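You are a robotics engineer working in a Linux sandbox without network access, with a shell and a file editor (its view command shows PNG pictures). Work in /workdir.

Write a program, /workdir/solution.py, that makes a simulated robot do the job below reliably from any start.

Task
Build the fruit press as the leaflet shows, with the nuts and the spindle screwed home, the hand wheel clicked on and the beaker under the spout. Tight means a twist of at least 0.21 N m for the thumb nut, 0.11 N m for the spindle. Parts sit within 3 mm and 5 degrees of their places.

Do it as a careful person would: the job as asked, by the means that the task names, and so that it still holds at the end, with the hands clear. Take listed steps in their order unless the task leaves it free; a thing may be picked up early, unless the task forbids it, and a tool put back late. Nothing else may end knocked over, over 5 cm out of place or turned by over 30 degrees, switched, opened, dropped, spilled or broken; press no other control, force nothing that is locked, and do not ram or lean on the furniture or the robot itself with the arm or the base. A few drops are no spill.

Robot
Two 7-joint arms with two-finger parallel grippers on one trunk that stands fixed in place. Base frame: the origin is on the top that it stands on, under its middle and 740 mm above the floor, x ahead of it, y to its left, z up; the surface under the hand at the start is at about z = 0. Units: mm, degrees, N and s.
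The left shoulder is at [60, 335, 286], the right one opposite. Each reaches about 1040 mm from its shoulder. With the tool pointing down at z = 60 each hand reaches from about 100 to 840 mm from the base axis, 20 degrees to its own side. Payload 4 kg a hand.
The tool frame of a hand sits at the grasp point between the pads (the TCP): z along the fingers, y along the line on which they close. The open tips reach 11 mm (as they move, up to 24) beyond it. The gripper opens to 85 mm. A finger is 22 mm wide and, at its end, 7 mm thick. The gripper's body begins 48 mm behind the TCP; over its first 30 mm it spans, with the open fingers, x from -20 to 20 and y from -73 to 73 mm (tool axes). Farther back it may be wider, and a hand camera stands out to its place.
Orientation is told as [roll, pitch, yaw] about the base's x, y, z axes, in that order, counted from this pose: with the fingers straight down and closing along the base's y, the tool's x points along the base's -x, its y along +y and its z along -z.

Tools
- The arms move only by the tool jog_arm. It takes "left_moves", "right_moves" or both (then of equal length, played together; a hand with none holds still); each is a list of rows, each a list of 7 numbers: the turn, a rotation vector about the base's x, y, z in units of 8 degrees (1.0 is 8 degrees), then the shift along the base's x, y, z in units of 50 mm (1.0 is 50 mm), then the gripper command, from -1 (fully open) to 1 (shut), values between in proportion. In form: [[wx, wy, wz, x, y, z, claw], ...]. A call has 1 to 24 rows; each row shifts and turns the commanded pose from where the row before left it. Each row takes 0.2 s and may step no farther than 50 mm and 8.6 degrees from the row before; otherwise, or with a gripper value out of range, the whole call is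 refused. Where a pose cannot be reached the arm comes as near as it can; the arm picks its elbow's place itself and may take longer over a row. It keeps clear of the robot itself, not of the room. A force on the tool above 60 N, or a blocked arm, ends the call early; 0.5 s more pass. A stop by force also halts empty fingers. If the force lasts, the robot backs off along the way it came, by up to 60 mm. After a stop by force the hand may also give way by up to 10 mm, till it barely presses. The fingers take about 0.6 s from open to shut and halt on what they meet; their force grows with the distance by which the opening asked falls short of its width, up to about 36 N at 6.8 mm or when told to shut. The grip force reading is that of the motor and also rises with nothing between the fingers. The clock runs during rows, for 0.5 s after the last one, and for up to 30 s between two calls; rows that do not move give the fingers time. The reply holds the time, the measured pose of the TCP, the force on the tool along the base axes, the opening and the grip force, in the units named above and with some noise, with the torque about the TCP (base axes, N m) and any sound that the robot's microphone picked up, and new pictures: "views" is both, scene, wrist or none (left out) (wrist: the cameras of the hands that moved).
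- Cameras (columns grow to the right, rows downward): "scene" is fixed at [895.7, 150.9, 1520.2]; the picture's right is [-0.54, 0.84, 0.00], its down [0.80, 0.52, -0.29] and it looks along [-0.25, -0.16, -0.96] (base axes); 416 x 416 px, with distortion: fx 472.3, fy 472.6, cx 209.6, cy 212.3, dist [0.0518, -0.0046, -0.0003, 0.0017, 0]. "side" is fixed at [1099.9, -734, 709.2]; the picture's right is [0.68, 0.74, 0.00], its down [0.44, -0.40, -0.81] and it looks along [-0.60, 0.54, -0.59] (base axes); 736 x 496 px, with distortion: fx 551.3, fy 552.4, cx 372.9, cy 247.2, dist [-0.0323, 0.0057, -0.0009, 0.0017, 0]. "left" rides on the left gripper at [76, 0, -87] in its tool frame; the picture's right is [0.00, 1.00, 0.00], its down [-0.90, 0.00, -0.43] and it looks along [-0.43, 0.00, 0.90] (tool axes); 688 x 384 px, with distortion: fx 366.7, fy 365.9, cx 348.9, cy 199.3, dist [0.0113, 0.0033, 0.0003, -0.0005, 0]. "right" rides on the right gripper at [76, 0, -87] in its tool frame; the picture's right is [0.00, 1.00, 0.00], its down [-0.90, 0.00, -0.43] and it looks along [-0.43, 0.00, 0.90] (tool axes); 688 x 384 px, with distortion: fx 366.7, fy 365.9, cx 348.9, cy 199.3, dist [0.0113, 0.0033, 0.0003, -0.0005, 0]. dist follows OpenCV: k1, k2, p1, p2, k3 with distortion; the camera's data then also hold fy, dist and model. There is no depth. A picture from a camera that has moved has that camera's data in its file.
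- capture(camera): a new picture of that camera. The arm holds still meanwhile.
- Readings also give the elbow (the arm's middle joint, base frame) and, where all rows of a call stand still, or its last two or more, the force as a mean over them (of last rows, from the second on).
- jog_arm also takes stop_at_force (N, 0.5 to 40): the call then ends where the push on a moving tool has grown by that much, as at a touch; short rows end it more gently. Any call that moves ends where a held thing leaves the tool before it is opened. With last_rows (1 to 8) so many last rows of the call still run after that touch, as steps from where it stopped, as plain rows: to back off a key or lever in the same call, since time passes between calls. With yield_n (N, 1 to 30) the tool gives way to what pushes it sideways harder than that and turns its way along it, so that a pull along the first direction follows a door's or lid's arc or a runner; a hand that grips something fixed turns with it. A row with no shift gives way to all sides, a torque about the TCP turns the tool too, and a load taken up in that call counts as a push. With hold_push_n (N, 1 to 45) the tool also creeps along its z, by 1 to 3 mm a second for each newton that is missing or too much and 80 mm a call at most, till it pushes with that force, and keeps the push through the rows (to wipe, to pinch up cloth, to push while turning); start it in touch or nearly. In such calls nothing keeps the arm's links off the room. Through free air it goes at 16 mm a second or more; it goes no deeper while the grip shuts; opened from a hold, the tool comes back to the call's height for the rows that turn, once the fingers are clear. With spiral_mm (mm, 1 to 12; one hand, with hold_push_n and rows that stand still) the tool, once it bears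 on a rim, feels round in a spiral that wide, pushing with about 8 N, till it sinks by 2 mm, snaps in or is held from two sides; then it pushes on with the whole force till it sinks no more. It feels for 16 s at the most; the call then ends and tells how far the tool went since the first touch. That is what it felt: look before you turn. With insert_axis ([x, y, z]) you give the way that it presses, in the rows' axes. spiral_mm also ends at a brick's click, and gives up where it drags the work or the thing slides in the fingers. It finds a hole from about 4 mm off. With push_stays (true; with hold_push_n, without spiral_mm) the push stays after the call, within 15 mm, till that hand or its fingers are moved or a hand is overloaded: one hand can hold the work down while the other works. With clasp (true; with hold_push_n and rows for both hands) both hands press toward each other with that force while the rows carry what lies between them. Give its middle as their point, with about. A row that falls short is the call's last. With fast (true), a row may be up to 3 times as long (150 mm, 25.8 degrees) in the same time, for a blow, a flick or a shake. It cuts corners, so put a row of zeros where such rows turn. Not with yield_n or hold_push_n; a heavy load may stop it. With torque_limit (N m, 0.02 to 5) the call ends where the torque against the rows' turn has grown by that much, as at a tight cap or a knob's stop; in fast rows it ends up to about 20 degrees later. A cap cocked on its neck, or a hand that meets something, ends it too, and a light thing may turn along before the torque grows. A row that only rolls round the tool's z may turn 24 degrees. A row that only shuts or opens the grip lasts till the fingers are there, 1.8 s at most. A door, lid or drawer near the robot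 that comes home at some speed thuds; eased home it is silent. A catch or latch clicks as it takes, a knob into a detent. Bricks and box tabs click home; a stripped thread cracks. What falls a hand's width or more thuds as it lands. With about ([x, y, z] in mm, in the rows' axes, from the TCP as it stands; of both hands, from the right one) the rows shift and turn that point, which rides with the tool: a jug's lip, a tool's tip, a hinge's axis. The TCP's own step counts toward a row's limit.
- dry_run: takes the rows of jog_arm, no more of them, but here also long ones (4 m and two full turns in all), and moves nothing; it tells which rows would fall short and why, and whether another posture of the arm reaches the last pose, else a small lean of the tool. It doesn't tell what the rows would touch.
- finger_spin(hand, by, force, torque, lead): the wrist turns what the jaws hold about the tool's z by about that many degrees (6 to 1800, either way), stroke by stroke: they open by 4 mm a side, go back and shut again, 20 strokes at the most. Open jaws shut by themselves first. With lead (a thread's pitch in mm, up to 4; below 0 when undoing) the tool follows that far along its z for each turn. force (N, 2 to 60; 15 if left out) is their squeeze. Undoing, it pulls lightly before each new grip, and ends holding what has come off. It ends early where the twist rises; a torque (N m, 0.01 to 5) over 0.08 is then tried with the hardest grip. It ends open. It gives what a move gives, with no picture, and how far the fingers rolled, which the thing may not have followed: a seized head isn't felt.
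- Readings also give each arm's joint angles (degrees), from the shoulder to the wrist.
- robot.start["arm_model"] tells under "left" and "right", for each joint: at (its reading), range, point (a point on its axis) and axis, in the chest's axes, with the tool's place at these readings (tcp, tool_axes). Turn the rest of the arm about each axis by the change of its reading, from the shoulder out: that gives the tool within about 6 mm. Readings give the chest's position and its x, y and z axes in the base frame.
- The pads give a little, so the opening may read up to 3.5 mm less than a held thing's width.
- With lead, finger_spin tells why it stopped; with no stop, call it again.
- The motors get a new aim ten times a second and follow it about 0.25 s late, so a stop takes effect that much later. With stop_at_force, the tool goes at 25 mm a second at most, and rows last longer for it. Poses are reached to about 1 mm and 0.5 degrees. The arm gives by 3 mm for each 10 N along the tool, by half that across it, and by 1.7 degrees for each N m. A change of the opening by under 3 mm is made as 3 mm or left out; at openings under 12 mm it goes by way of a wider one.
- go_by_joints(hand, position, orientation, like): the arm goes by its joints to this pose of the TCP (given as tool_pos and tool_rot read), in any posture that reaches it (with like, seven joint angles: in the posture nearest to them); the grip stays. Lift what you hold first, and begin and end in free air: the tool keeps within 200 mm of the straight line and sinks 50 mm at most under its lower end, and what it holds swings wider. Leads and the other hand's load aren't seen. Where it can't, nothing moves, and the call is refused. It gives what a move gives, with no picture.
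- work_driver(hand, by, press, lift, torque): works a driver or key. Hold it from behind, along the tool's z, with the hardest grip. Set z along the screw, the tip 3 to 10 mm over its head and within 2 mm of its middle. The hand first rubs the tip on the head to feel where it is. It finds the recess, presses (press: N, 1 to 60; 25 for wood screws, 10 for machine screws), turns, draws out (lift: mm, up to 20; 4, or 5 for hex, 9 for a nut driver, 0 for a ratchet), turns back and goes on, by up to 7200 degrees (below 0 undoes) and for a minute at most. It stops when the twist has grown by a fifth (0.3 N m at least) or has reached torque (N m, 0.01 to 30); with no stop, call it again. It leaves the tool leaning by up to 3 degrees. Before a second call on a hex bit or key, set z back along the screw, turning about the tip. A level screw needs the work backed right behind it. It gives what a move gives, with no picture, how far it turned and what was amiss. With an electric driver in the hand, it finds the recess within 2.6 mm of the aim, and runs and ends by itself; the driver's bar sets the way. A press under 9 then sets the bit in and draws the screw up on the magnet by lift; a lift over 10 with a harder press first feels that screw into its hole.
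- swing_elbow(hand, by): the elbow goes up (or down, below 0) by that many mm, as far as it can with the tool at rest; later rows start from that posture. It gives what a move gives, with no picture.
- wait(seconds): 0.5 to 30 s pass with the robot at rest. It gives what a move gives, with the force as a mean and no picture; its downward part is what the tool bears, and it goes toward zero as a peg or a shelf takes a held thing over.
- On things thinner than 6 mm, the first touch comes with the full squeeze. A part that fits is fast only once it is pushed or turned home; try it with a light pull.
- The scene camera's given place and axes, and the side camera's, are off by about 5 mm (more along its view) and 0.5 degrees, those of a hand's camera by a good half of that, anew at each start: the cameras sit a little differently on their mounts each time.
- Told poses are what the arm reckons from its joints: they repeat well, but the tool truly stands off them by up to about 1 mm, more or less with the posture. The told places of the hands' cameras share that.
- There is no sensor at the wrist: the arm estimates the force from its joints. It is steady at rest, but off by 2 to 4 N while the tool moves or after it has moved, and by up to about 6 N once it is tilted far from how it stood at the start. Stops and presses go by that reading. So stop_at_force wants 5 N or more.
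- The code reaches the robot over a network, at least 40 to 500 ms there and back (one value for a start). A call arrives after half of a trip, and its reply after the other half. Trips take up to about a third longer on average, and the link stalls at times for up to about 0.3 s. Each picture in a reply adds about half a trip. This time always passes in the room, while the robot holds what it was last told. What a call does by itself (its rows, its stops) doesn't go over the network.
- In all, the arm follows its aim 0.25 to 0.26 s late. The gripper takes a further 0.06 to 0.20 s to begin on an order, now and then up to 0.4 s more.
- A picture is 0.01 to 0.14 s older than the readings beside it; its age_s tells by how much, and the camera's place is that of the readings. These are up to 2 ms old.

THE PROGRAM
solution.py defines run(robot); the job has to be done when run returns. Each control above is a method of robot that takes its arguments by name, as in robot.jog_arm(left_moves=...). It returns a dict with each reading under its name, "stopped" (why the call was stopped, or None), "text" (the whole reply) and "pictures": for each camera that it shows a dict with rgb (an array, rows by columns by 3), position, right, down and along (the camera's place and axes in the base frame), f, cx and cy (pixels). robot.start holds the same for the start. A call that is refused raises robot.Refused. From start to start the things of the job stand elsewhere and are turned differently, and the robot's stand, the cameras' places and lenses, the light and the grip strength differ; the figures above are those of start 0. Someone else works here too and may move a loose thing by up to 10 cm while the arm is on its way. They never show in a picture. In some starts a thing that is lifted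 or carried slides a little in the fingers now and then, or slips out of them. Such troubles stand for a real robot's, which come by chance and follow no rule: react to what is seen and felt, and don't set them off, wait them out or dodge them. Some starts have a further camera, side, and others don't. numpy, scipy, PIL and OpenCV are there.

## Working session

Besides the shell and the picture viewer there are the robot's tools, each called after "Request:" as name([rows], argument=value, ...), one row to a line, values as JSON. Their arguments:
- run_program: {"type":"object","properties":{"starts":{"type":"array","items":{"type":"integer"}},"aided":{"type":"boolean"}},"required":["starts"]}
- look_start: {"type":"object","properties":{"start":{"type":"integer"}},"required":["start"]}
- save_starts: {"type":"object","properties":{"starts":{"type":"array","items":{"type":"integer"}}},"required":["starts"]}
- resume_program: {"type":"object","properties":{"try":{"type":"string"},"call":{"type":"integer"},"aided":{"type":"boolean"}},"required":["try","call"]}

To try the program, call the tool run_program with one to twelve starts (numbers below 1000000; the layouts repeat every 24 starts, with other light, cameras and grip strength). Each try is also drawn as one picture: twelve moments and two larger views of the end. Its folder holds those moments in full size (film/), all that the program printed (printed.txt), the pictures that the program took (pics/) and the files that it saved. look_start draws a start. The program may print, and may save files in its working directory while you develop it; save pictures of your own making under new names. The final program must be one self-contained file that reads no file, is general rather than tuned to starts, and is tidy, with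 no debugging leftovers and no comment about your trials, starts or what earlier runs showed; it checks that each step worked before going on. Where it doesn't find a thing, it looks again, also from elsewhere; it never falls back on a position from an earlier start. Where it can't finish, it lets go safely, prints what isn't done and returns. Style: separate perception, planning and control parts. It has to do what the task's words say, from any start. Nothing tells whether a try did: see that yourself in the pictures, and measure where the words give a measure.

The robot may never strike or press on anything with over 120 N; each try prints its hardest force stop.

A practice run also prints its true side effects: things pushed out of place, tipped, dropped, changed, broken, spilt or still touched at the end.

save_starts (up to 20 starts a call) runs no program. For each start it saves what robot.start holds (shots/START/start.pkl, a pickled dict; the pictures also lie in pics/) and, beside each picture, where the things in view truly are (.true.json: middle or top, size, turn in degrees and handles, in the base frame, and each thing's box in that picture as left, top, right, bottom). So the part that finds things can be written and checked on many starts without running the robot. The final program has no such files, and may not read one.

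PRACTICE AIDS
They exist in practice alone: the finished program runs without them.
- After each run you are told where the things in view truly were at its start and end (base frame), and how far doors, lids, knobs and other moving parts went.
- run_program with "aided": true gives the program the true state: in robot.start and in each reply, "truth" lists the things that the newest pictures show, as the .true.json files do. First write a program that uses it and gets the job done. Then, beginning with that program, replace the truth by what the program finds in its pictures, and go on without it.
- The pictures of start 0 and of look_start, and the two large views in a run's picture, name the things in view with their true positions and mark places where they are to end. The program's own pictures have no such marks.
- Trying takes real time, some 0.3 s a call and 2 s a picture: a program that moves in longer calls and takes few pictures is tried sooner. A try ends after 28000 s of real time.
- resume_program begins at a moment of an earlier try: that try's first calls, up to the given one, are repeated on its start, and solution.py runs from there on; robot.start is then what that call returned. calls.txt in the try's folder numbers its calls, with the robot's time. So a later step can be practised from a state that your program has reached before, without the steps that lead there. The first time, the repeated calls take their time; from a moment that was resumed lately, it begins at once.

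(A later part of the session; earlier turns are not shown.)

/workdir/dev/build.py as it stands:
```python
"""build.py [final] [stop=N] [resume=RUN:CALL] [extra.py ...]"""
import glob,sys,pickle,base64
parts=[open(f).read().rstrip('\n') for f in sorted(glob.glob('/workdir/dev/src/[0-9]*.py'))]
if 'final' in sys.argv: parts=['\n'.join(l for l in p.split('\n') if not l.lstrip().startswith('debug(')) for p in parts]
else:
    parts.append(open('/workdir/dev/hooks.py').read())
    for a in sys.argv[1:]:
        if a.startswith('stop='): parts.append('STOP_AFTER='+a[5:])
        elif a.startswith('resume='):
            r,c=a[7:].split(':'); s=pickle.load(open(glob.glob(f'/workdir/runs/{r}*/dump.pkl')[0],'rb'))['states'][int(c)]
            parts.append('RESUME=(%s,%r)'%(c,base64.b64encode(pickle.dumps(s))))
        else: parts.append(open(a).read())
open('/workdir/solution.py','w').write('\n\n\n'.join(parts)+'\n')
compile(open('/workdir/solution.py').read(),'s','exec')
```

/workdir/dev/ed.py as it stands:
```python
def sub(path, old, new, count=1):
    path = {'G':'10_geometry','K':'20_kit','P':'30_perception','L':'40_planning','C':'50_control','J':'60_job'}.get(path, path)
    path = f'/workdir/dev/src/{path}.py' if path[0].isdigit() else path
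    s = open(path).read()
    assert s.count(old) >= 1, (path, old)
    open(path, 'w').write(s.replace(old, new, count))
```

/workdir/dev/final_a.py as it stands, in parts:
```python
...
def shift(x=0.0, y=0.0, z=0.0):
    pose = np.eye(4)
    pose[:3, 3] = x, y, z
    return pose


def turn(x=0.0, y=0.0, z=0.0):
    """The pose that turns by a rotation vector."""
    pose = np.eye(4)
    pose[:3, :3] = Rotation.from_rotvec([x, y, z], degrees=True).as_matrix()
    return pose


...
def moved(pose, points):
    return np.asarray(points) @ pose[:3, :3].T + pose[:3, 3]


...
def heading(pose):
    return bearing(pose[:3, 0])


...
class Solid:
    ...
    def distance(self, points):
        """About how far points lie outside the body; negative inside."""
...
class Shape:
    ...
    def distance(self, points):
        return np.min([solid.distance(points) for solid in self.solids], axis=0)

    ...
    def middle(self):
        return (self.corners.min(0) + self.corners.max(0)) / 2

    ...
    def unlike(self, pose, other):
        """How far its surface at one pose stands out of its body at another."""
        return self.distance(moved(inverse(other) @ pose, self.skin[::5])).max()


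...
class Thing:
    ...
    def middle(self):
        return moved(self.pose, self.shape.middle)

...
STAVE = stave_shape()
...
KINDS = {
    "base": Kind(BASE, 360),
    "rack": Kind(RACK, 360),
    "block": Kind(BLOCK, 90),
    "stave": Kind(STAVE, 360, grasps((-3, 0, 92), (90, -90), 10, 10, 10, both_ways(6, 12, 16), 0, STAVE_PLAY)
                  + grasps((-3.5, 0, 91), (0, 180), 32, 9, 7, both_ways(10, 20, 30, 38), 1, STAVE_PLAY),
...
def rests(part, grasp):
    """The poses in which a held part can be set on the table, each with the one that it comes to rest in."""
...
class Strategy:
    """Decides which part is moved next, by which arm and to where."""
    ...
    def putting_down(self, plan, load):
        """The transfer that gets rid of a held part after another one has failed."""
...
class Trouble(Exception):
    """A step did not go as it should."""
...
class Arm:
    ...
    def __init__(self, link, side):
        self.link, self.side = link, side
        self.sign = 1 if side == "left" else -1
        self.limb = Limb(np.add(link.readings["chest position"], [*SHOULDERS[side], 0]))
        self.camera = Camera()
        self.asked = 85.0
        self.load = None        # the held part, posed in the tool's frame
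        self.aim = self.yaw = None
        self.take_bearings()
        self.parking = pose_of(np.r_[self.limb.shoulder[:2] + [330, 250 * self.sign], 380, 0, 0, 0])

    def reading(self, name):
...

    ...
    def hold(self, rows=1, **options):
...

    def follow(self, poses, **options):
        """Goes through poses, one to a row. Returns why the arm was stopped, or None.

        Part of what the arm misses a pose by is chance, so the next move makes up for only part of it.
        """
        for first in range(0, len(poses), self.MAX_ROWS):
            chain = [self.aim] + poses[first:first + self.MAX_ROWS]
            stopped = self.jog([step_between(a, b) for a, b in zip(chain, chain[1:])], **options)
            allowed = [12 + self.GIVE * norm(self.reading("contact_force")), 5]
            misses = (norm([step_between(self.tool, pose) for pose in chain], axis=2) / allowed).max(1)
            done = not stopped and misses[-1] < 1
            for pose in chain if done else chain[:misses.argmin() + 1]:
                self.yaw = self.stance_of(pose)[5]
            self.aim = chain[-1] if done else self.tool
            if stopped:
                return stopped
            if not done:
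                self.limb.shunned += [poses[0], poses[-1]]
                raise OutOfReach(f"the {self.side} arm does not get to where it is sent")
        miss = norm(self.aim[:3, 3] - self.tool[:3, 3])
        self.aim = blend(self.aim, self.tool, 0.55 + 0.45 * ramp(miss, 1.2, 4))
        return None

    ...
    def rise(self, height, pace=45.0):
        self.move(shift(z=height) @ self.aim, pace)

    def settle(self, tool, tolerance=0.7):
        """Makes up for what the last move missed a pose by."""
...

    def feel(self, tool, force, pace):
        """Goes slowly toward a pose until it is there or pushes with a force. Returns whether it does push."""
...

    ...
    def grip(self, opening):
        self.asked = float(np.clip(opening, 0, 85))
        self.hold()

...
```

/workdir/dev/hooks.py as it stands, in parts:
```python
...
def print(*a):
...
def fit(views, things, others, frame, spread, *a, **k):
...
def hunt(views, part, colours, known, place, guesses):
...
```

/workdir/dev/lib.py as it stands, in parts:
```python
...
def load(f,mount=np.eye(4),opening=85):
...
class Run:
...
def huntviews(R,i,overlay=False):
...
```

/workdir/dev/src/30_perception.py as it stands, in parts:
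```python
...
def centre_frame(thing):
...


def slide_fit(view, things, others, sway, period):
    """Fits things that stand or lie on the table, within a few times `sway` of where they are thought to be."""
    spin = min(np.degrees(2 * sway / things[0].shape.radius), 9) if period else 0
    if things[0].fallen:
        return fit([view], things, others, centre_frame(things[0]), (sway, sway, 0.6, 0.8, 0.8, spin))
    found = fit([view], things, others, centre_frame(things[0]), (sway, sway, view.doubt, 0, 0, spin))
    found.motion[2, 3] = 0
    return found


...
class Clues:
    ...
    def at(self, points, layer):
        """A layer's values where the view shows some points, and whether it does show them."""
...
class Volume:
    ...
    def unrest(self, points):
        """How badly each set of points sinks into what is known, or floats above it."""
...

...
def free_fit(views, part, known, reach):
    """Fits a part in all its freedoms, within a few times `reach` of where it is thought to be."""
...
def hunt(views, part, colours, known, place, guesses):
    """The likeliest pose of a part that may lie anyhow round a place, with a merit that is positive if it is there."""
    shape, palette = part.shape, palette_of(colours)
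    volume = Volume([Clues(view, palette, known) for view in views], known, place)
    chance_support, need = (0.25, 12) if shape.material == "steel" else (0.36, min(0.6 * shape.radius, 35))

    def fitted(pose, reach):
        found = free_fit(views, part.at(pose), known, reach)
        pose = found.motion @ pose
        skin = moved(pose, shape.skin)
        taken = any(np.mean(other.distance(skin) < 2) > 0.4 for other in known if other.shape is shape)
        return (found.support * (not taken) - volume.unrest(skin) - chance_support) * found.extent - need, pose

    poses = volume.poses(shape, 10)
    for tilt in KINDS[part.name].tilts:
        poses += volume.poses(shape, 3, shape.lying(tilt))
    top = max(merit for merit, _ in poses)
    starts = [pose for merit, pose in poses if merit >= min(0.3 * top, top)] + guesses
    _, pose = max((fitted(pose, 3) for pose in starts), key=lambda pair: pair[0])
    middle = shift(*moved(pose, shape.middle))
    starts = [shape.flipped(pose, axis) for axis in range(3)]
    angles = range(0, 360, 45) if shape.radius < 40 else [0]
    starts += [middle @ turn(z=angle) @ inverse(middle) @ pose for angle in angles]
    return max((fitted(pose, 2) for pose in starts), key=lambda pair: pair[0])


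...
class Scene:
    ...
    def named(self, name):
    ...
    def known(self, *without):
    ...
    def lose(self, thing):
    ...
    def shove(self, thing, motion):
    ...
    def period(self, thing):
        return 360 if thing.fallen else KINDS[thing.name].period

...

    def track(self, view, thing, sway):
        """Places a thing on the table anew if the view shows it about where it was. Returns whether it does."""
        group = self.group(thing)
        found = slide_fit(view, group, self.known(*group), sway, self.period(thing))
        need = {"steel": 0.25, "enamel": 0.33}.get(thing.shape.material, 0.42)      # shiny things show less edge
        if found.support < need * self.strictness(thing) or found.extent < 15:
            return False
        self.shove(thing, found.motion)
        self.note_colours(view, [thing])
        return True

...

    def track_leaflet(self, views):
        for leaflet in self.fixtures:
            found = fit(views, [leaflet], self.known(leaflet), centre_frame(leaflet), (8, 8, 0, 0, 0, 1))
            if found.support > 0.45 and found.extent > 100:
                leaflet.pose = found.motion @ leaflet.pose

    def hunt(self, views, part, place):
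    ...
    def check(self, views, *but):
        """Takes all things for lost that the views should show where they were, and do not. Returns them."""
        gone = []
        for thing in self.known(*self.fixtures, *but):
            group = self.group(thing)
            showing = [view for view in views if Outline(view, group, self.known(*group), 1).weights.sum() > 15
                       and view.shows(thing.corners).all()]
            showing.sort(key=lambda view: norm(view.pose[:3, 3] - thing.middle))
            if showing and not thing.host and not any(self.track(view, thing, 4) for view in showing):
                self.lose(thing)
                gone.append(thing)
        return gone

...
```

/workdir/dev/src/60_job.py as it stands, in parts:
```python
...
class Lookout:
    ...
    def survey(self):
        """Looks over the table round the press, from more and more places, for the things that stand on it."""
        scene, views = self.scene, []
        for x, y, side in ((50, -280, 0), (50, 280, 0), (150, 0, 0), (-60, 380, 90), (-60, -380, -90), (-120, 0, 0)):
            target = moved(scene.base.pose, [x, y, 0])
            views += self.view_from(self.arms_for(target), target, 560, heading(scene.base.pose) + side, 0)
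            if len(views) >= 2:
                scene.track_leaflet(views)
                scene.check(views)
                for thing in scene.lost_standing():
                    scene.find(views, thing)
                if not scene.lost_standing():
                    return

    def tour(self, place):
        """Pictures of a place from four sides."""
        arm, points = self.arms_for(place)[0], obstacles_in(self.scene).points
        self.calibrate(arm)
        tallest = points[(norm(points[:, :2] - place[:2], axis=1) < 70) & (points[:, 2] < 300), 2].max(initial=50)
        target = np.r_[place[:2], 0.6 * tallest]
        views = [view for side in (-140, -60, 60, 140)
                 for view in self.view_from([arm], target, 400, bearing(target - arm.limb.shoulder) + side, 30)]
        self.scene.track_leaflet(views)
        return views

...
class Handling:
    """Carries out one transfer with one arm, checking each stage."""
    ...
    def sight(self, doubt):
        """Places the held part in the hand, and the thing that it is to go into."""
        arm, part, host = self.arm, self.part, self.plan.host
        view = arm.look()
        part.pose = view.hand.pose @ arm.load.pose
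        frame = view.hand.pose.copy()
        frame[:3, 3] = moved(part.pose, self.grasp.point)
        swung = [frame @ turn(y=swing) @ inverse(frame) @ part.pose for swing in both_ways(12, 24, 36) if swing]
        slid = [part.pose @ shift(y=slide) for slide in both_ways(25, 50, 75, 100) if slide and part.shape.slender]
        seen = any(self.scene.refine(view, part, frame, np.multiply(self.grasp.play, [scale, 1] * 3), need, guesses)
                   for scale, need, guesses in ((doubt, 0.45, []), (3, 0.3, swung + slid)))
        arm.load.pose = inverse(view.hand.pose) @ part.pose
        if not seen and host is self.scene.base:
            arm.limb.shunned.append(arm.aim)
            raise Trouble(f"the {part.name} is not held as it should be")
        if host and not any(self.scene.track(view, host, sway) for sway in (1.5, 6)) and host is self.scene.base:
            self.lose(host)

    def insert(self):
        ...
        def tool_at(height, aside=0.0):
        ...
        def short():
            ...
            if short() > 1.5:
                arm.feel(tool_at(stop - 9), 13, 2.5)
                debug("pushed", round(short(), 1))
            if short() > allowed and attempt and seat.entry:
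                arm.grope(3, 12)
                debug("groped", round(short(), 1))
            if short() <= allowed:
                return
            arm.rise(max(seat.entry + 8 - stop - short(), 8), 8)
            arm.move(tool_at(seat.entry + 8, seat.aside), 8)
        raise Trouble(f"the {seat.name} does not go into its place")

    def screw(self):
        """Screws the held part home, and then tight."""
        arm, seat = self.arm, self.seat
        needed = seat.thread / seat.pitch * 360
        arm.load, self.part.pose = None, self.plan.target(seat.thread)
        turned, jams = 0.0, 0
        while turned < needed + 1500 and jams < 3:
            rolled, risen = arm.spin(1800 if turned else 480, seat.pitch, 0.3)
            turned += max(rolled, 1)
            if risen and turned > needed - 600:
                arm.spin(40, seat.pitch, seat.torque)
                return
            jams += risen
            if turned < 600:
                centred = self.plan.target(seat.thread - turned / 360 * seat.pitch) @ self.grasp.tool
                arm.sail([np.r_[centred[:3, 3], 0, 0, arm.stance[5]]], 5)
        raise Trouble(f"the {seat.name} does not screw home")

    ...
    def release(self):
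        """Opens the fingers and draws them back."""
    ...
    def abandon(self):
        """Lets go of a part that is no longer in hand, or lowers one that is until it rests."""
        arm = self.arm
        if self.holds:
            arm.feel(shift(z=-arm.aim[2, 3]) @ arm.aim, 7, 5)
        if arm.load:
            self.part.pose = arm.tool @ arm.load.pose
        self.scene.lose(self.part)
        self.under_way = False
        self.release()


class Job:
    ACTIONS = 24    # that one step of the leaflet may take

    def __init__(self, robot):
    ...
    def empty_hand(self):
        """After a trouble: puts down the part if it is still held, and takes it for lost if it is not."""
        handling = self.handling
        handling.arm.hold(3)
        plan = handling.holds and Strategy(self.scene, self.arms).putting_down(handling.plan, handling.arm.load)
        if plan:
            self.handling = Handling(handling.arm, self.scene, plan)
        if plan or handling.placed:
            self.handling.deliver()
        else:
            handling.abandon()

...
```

View /workdir/tmp/a.png

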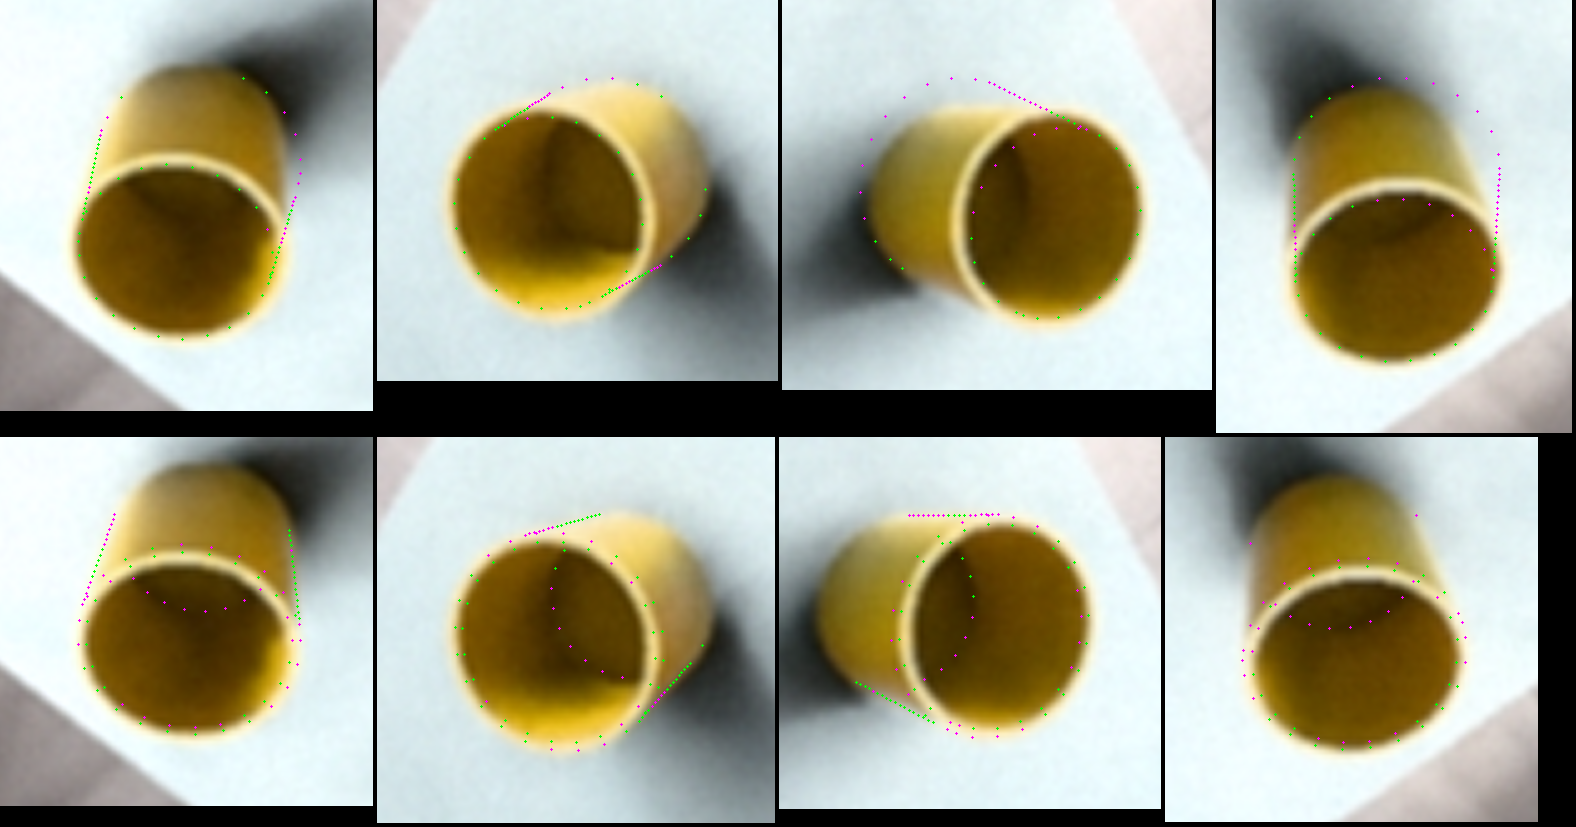

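```bash
cd /workdir/dev; cp -r src src_v7; cat > e13.py <<'E'
from ed import sub
# hunt: likely poses are also tried as they are, only slid
sub('P', '''    def fitted(pose, reach):
        found = free_fit(views, part.at(pose), known, reach)
        pose = found.motion @ pose
        skin = moved(pose, shape.skin)
        taken = any(np.mean(other.distance(skin) < 2) > 0.4 for other in known if other.shape is shape)
        return (found.support * (not taken) - volume.unrest(skin) - chance_support) * found.extent - need, pose
''', '''    def rated(found, pose, doubt):
        pose = found.motion @ pose
        skin = moved(pose, shape.skin)
        taken = any(np.mean(other.distance(skin) < 2) > 0.4 for other in known if other.shape is shape)
        return (found.support * (not taken) - volume.unrest(skin) - chance_support) * found.extent - doubt * need, pose

    def fitted(pose, reach):
        return rated(free_fit(views, part.at(pose), known, reach), pose, 1)

    def slid(pose):
        spread = 2, 2, 0, 0, 0, bool(KINDS[part.name].period)
        return rated(fit(views, [part.at(pose)], known, centre_frame(part.at(pose)), spread), pose, 0.5)
''')
sub('P', '''    return max((fitted(pose, 2) for pose in starts), key=lambda pair: pair[0])
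''', '''    standing = [shift(*middle[:2, 3]) @ turn(z=heading(pose))] * (0 in KINDS[part.name].tilts)
    return max([fitted(pose, 2) for pose in starts] + [slid(pose) for pose in standing + guesses],
               key=lambda pair: pair[0])
''')
# staves are judged against each other
sub('P', '''        gone = []
        for stave in self.known(*but):
            if stave.name == "stave" and stave.host and not self.named("black hoop").built:
                found = free_fit(views, stave, self.known(stave), 1)
                displaced = STAVE.unlike(found.motion @ stave.pose, stave.pose) > 5
                if found.extent > 80 and (found.support < 0.42 or displaced):
                    self.lose(stave)
                    gone.append(stave)
        return gone''', '''        staves = [thing for thing in self.known(*but) if thing.name == "stave" and thing.host]
        fits = {} if self.named("black hoop").built else {
            stave: free_fit(views, stave, self.known(stave), 1) for stave in staves}
        fits = {stave: found for stave, found in fits.items() if found.extent > 80}
        need = np.clip(0.55 * np.median([found.support for found in fits.values()] or [0]), 0.28, 0.45)
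        gone = [stave for stave, found in fits.items()
                if found.support < need or STAVE.unlike(found.motion @ stave.pose, stave.pose) > 5]
        for stave in gone:
            self.lose(stave)
        return gone''')
# a round part that stands on either end has no turn to be found
sub('P', '''        return 360 if thing.fallen else KINDS[thing.name].period''',
 '''        return 360 if 12 < thing.tilt < 168 else KINDS[thing.name].period''')
# the press does not turn by itself
sub('P', '''def slide_fit(view, things, others, sway, period):
    """Fits things that stand or lie on the table, within a few times `sway` of where they are thought to be."""
    spin = min(np.degrees(2 * sway / things[0].shape.radius), 9) if period else 0
''', '''def slide_fit(view, things, others, sway, period, most_spin=9.0):
    """Fits things that stand or lie on the table, within a few times `sway` of where they are thought to be."""
    spin = min(np.degrees(2 * sway / things[0].shape.radius), most_spin) if period else 0
''')
sub('P', '''    def track(self, view, thing, sway):''', '''    def track(self, view, thing, sway, most_spin=9.0):''')
sub('P', '''sway, self.period(thing))
        need =''', '''sway, self.period(thing), most_spin)
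        need =''')
sub('J', '''        if host and not any(self.scene.track(view, host, sway) for sway in (1.5, 6)) and host is self.scene.base:
            self.lose(host)
''', '''        spin = 0.2 if doubt == 1 and part.name == "beam" else 9     # the beam hides the base, but not the loose hoops
        found = host and (self.scene.track(view, host, 1.5, spin) or self.scene.track(view, host, 6))
        if not found and host is self.scene.base:
            self.lose(host)
''')
sub('P', '''    def track_leaflet(self, views):
        for leaflet in self.fixtures:
            found = fit(views, [leaflet], self.known(leaflet), centre_frame(leaflet), (8, 8, 0, 0, 0, 1))
            if found.support > 0.45 and found.extent > 100:
                leaflet.pose = found.motion @ leaflet.pose
''', '''    def track_large(self, views, things):
        """Places some large things anew by all views together, where these show enough of them."""
        for thing in things:
            found = fit(views, [thing], self.known(thing), centre_frame(thing), (8, 8, 0, 0, 0, 1))
            if found.support > 0.45 and found.extent > (600 if thing is self.base else 100):
                self.shove(thing, found.motion)
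''')
sub('J', '''                scene.track_leaflet(views)
''', '''                scene.track_large(views, scene.fixtures)
''')
sub('J', '''        self.scene.track_leaflet(views)
''', '''        self.scene.track_large(views, self.scene.fixtures + [self.scene.base])
''')
# a wedged part is let go where it is
sub('J', '''            arm.rise(max(seat.entry + 8 - stop - short(), 8), 8)
            arm.move(tool_at(seat.entry + 8, seat.aside), 8)
''', '''            self.draw_out(max(seat.entry + 8 - stop - short(), 8))
            arm.move(tool_at(seat.entry + 8, seat.aside), 8)
''')
sub('J', '''    def screw(self):
''', '''    def draw_out(self, height):
        """Lifts the held part off its seat again. One that is wedged there is let go, so that it can settle."""
        arm, start = self.arm, self.arm.tool
        arm.rise(height, 8)
        if arm.reading("contact_force")[2] < -18:
            arm.move(start, 8)
            self.let_go()
            raise Trouble(f"the {self.part.name} is wedged")

    def screw(self):
''')
sub('J', '''        """Lets go of a part that is no longer in hand, or lowers one that is until it rests."""
        arm = self.arm
        if self.holds:
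            arm.feel(shift(z=-arm.aim[2, 3]) @ arm.aim, 7, 5)
        if arm.load:
            self.part.pose = arm.tool @ arm.load.pose
        self.scene.lose(self.part)
        self.under_way = False
        self.release()
''', '''        """Lets go of a part that is no longer in hand, or lowers one that is until it rests."""
        if self.holds:
            with suppress(Trouble):
                self.arm.feel(shift(z=-self.arm.aim[2, 3]) @ self.arm.aim, 7, 5)
        self.let_go()

    def let_go(self):
        """Leaves the part where it is; it then has to be looked for."""
        if self.arm.load:
            self.part.pose = self.arm.tool @ self.arm.load.pose
        self.scene.lose(self.part)
        self.under_way = False
        self.release()
''')
sub('C', '''        if stopped:
            raise Trouble(f"the {self.side} arm was stopped: {stopped}")

    def move(''', '''        if stopped:
            self.knocks += 1
            raise Trouble(f"the {self.side} arm was stopped: {stopped}")

    def move(''')
sub('C', '''        self.aim = self.yaw = None
''', '''        self.knocks = 0         # how often it has been stopped on its way since the grip was last changed
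        self.aim = self.yaw = None
''')
sub('C', '''        self.asked = float(np.clip(opening, 0, 85))
''', '''        self.asked, self.knocks = float(np.clip(opening, 0, 85)), 0
''')
sub('J', '''        handling = self.handling
        handling.arm.hold(3)
        plan = handling.holds and Strategy(self.scene, self.arms).putting_down(handling.plan, handling.arm.load)
        if plan:
            self.handling = Handling(handling.arm, self.scene, plan)
''', '''        handling, arm = self.handling, self.handling.arm
        arm.hold(3)
        free = handling.holds and arm.knocks < 2 and arm.reading("contact_force")[2] > -12
        plan = free and Strategy(self.scene, self.arms).putting_down(handling.plan, arm.load)
        if plan:
            self.handling = Handling(arm, self.scene, plan)
''')
E
python3 e13.py; grep -n "track_leaflet" src/* hooks.py lib.py fake.py; cat > t85.py <<'E'
from lib import *
import lib
for name,ids in ((sys.argv[1],map(int,sys.argv[2:])),):
  R=Run(name)
  for i in ids:
    h,V,part=huntviews(R,i); K=[Thing(n,globals()[sh],p) for n,sh,p in h['known']]
    p0=Thing(h['part'][0],globals()[h['part'][1]],h['part'][2]); t=time.time()
    m,P=lib.hunt(V,p0,h['colours'].astype(np.float32),K,h['place'],h['guesses'])
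    m0,P0=h['result']
    print(name,i,p0.name,'old',round(m0),p0.at(P0).middle.round(),round(p0.at(P0).tilt),'new',round(m),p0.at(P).middle.round(),round(p0.at(P).tilt),round(time.time()-t),flush=True)
E
(OMP_NUM_THREADS=1 python3 t85.py 023_start135 7 8 9 10 11 12 13 > /workdir/tmp/o1.txt 2>&1 &) ; OMP_NUM_THREADS=1 python3 t85.py 023_start141 1 2 6 7 8 9 17 18; cat /workdir/tmp/o1.txt
```

```text
fake.py:42:    LP=pickle.load(open(f'/workdir/tmp/leaf{st%2}.pkl','rb'))[st]; S.fixtures=[Thing('leaflet',LEAFLET,LP)] if LP is not None else []; Scene.track_leaflet=lambda *a:None
023_start141 1 stave old -33 [533. 300. 126.] 3 new -21 [536. 294. 127.] 0 17
023_start141 2 stave old -19 [245. 101.  35.] 124 new -8 [534. 293. 127.] 0 18
023_start141 6 stave old 4 [532. 293. 125.] 0 new 16 [532. 293. 127.] 0 14
023_start141 7 stave old -25 [534. 194. 151.] 152 new -22 [539. 194. 142.] 149 13
023_start141 8 stave old -24 [547. 220. 128.] 3 new -14 [547. 221. 127.] 0 14
023_start141 9 stave old -25 [543. 300. 140.] 2 new -24 [543. 300. 140.] 2 12
023_start141 17 stave old -25 [492.  58.  44.] 127 new -24 [509.  41.  51.] 124 12
023_start141 18 stave old 0 [547. 221. 126.] 1 new 11 [547. 222. 127.] 0 20
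023_start135 7 beaker old 35 [738. 355.  26.] 174 new 44 [737. 354.  24.] 0 13
023_start135 8 beaker old 33 [738. 355.  25.] 174 new 45 [738. 355.  26.] 174 18
023_start135 9 beaker old 32 [738. 353.  25.] 175 new 41 [738. 355.  25.] 174 16
023_start135 10 beaker old 34 [738. 355.  26.] 174 new 38 [738. 353.  25.] 175 15
023_start135 11 beaker old 28 [767. 298.  24.] 176 new 57 [765. 298.  24.] 0 17
023_start135 12 beaker old 46 [765. 298.  24.] 0 new 50 [765. 298.  24.] 0 17
023_start135 13 beaker old 34 [713. 271.  25.] 176 new 38 [711. 272.  24.] 0 18
```

```bash
cd /workdir/dev; cat > e14.py <<'E'
from ed import sub
sub('P', '''    standing = [shift(*middle[:2, 3]) @ turn(z=heading(pose))] * (0 in KINDS[part.name].tilts)
    return max([fitted(pose, 2) for pose in starts] + [slid(pose) for pose in standing + guesses],
               key=lambda pair: pair[0])
''', '''    upright = [shift(*middle[:2, 3]) @ turn(z=heading(pose))] * (0 in KINDS[part.name].tilts)
    upright += [guess for guess in guesses if not part.at(guess).fallen]
    return max([fitted(pose, 2) for pose in starts] + [slid(pose) for pose in upright], key=lambda pair: pair[0])
''')
E
python3 e14.py; sed -i 's/Scene.track_leaflet=/Scene.track_large=/' fake.py
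(OMP_NUM_THREADS=1 python3 t85.py 023_start135 7 8 9 10 11 12 13 > /workdir/tmp/o1.txt 2>&1 &) ; OMP_NUM_THREADS=1 timeout 200 python3 fake.py 0 7 2>&1 | tail -5; sleep 30; cat /workdir/tmp/o1.txt
```

```text
0 cal5:base stRe10 stRe0 stR0 stR0 stR0 stR0 stR6 stR6 cal5:base blL6 brR6 plR0 beR0 nuR0 nuR0 spL0 whR0 beR17 | calls 245 t 623 [718. 107. 130.] cpu 44
7 cal5:base stLe30 stLe20 stL16 stL16 stL6 stL12 stL0 stL0 blL6 brL6 plL0 beL0 nuL0 nuL0 spL0 whL0 beL17 | calls 235 t 585 [721. 109. 128.] cpu 36
023_start135 7 beaker old 35 [738. 355.  26.] 174 new 44 [737. 354.  24.] 0 15
023_start135 8 beaker old 33 [738. 355.  25.] 174 new 37 [737. 354.  24.] 0 15
023_start135 9 beaker old 32 [738. 353.  25.] 175 new 41 [737. 354.  24.] 0 13
023_start135 10 beaker old 34 [738. 355.  26.] 174 new 36 [737. 354.  24.] 0 13
023_start135 11 beaker old 28 [767. 298.  24.] 176 new 57 [765. 298.  24.] 0 18
023_start135 12 beaker old 46 [765. 298.  24.] 0 new 50 [765. 298.  24.] 0 19
```

```bash
cd /workdir/dev; for k in 0 1; do (OMP_NUM_THREADS=1 timeout 570 python3 t76.py $k 2 > /workdir/tmp/h$k.txt 2>&1 &); done; sleep 572; cat /workdir/tmp/h0.txt /workdir/tmp/h1.txt | sort -r | cut -c1-130
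```

```text
152
152
023_start144 4 nut old 64 [324.  64.  12.] 61 new 63 [324.  64.  12.] 62 
023_start144 3 nut old 72 [384. 133.  12.] 2 new 76 [384. 132.  12.] 0 
023_start144 2 plunger old 37 [ 382. -100.  141.] 0 new 51 [ 382. -100.  141.] 0 
023_start144 1 brass hoop old 172 [ 502. -283.    6.] 179 new 269 [ 502. -283.    8.] 0 
023_start144 0 stave old 73 [ 532. -157.    7.] 93 new 73 [ 532. -157.    7.] 93 
023_start143 4 wheel old -19 [602. 472. 313.] 176 new -9 [602. 472. 313.] 4 
023_start143 3 plunger old 154 [531.  18.  52.] 0 new 152 [531.  18.  52.] 0 
023_start143 2 plunger old 161 [ 512. -131.   52.] 0 new 167 [ 512. -131.   51.] 0 
023_start143 1 brass hoop old 311 [461. 113.  28.] 22 new 311 [461. 113.  28.] 22 
023_start143 0 black hoop old 108 [546. 265. 118.] 0 new 116 [546. 265. 118.] 0 
023_start142 4 wheel old -14 [490. 236.  17.] 177 new -9 [491. 215.  14.] 0 
023_start142 3 beam old 518 [534. 251. 225.] 1 new 528 [534. 251. 225.] 0 
023_start142 2 beam old 521 [534. 253. 225.] 1 new 531 [534. 253. 225.] 0 
023_start142 1 beam old 502 [535. 253. 225.] 180 new 515 [535. 253. 225.] 0 
023_start142 0 plunger old 72 [535. 254. 141.] 0 new 84 [535. 254. 141.] 0 
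023_start141 4 stave old -14 [253.  80.  56.] 105 new -25 [256.  84.  32.] 59 
023_start141 3 stave old -22 [251. -29.  25.] 109 new -10 [534. 293. 127.] 0 
023_start141 2 stave old -19 [245. 101.  35.] 124 new -8 [534. 293. 127.] 0 
023_start141 1 stave old -33 [533. 300. 126.] 3 new -21 [536. 294. 127.] 0 
023_start141 0 black hoop old 174 [453. 494.   8.] 0 new 185 [453. 494.   8.] 0 
023_start140 4 beaker old 57 [769. 334.  24.] 0 new 75 [770. 334.  24.] 0 
023_start140 3 plunger old 185 [641. 524.  52.] 0 new 185 [641. 524.  52.] 0 
023_start140 2 plunger old 23 [640. 525.  52.] 1 new 35 [640. 526.  51.] 0 
023_start140 1 brass hoop old 256 [553.  18.   8.] 0 new 346 [553.  18.   8.] 0 
023_start140 0 black hoop old 331 [465. 452.   8.] 0 new 342 [465. 452.   8.] 0 
023_start139 4 nut old 59 [539.  37.  12.] 3 new 68 [539.  37.  12.] 0 
023_start139 3 nut old 47 [737. 437.  12.] 66 new 48 [737. 437.  12.] 66 
023_start139 2 nut old 8 [733. 438.  18.] 145 new 9 [733. 438.  18.] 146 
023_start139 1 beam old 248 [716. 660.  10.] 180 new 266 [716. 660.  10.] 0 
023_start139 0 black hoop old 196 [491. 488.   8.] 180 new 210 [491. 488.   8.] 0 
023_start138 2 nut old 31 [524. 408.  11.] 62 new 31 [524. 408.  11.] 62 
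023_start138 1 beam old 272 [722. 508.  23.] 173 new 272 [722. 508.  23.] 173 
023_start138 0 brass hoop old 192 [492. 263. 162.] 0 new 205 [492. 263. 162.] 0 
023_start137 4 nut old -2 [265.  66.  10.] 8 new -3 [239.  21.  71.] 99 
023_start137 3 nut old -10 [770. 223.  21.] 133 new -5 [784. 208.  12.] 0 
023_start137 2 nut old -2 [270. -26.  28.] 86 new -2 [269. -24.  30.] 97 
023_start137 1 nut old 0 [272. -26.  27.] 121 new 2 [272. -26.  28.] 122 
023_start137 0 nut old -4 [272. -27.  29.] 176 new -1 [272. -27.  28.] 119 
023_start136 4 nut old 58 [660. 431.  14.] 90 new 58 [660. 431.  14.] 90 
023_start136 3 nut old 44 [540. 444.  11.] 179 new 43 [540. 444.  12.] 179 
023_start136 2 nut old 58 [654. 444.  12.] 2 new 63 [654. 444.  12.] 0 
023_start136 1 plunger old 130 [551.  36.  51.] 0 new 147 [551.  36.  51.] 0 
023_start136 0 plunger old 160 [ 554. -150.   51.] 0 new 167 [ 554. -150.   51.] 0 
023_start135 4 plunger old 137 [506.  21.  51.] 0 new 153 [506.  21.  51.] 0 
023_start135 3 plunger old 143 [496. -72.  52.] 0 new 154 [496. -72.  51.] 0 
023_start135 2 brass hoop old 215 [477. 433.   7.] 0 new 293 [477. 433.   8.] 0 
023_start135 1 brass hoop old 139 [515. 306. 143.] 108 new 138 [515. 306. 143.] 108 
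023_start135 0 black hoop old 204 [462. 500.   8.] 180 new 265 [462. 500.   8.] 0 
023_start134 4 wheel old 103 [595. 667.  13.] 1 new 104 [595. 666.  14.] 0 
023_start134 3 spindle old 30 [517. 633.  47.] 1 new 34 [516. 632.  46.] 0 
023_start134 2 spindle old 50 [527. 469.  13.] 90 new 49 [527. 469.  13.] 90 
023_start134 1 spindle old 31 [500. 466.  13.] 80 new 33 [500. 466.  13.] 80 
```

```bash
cd /workdir/dev; python3 build.py; grep -c "DROP" /workdir/solution.py; awk 'length>120' src/*.py | grep -v "debug(" ; cat /workdir/runs/021*/log.txt | awk '/PLAN beam/{on=1} /PLAN nut/{on=0} on&&/w3[12]\.[0-9]/{match($0,/F\[[^]]*\]/); print substr($0,RSTART,RLENGTH)}' | tr -d 'F[]' | awk -F, '{print $3}' | sort -n | head -3
```

```text
0
 -7.1
 -6.2
 -6.0
```

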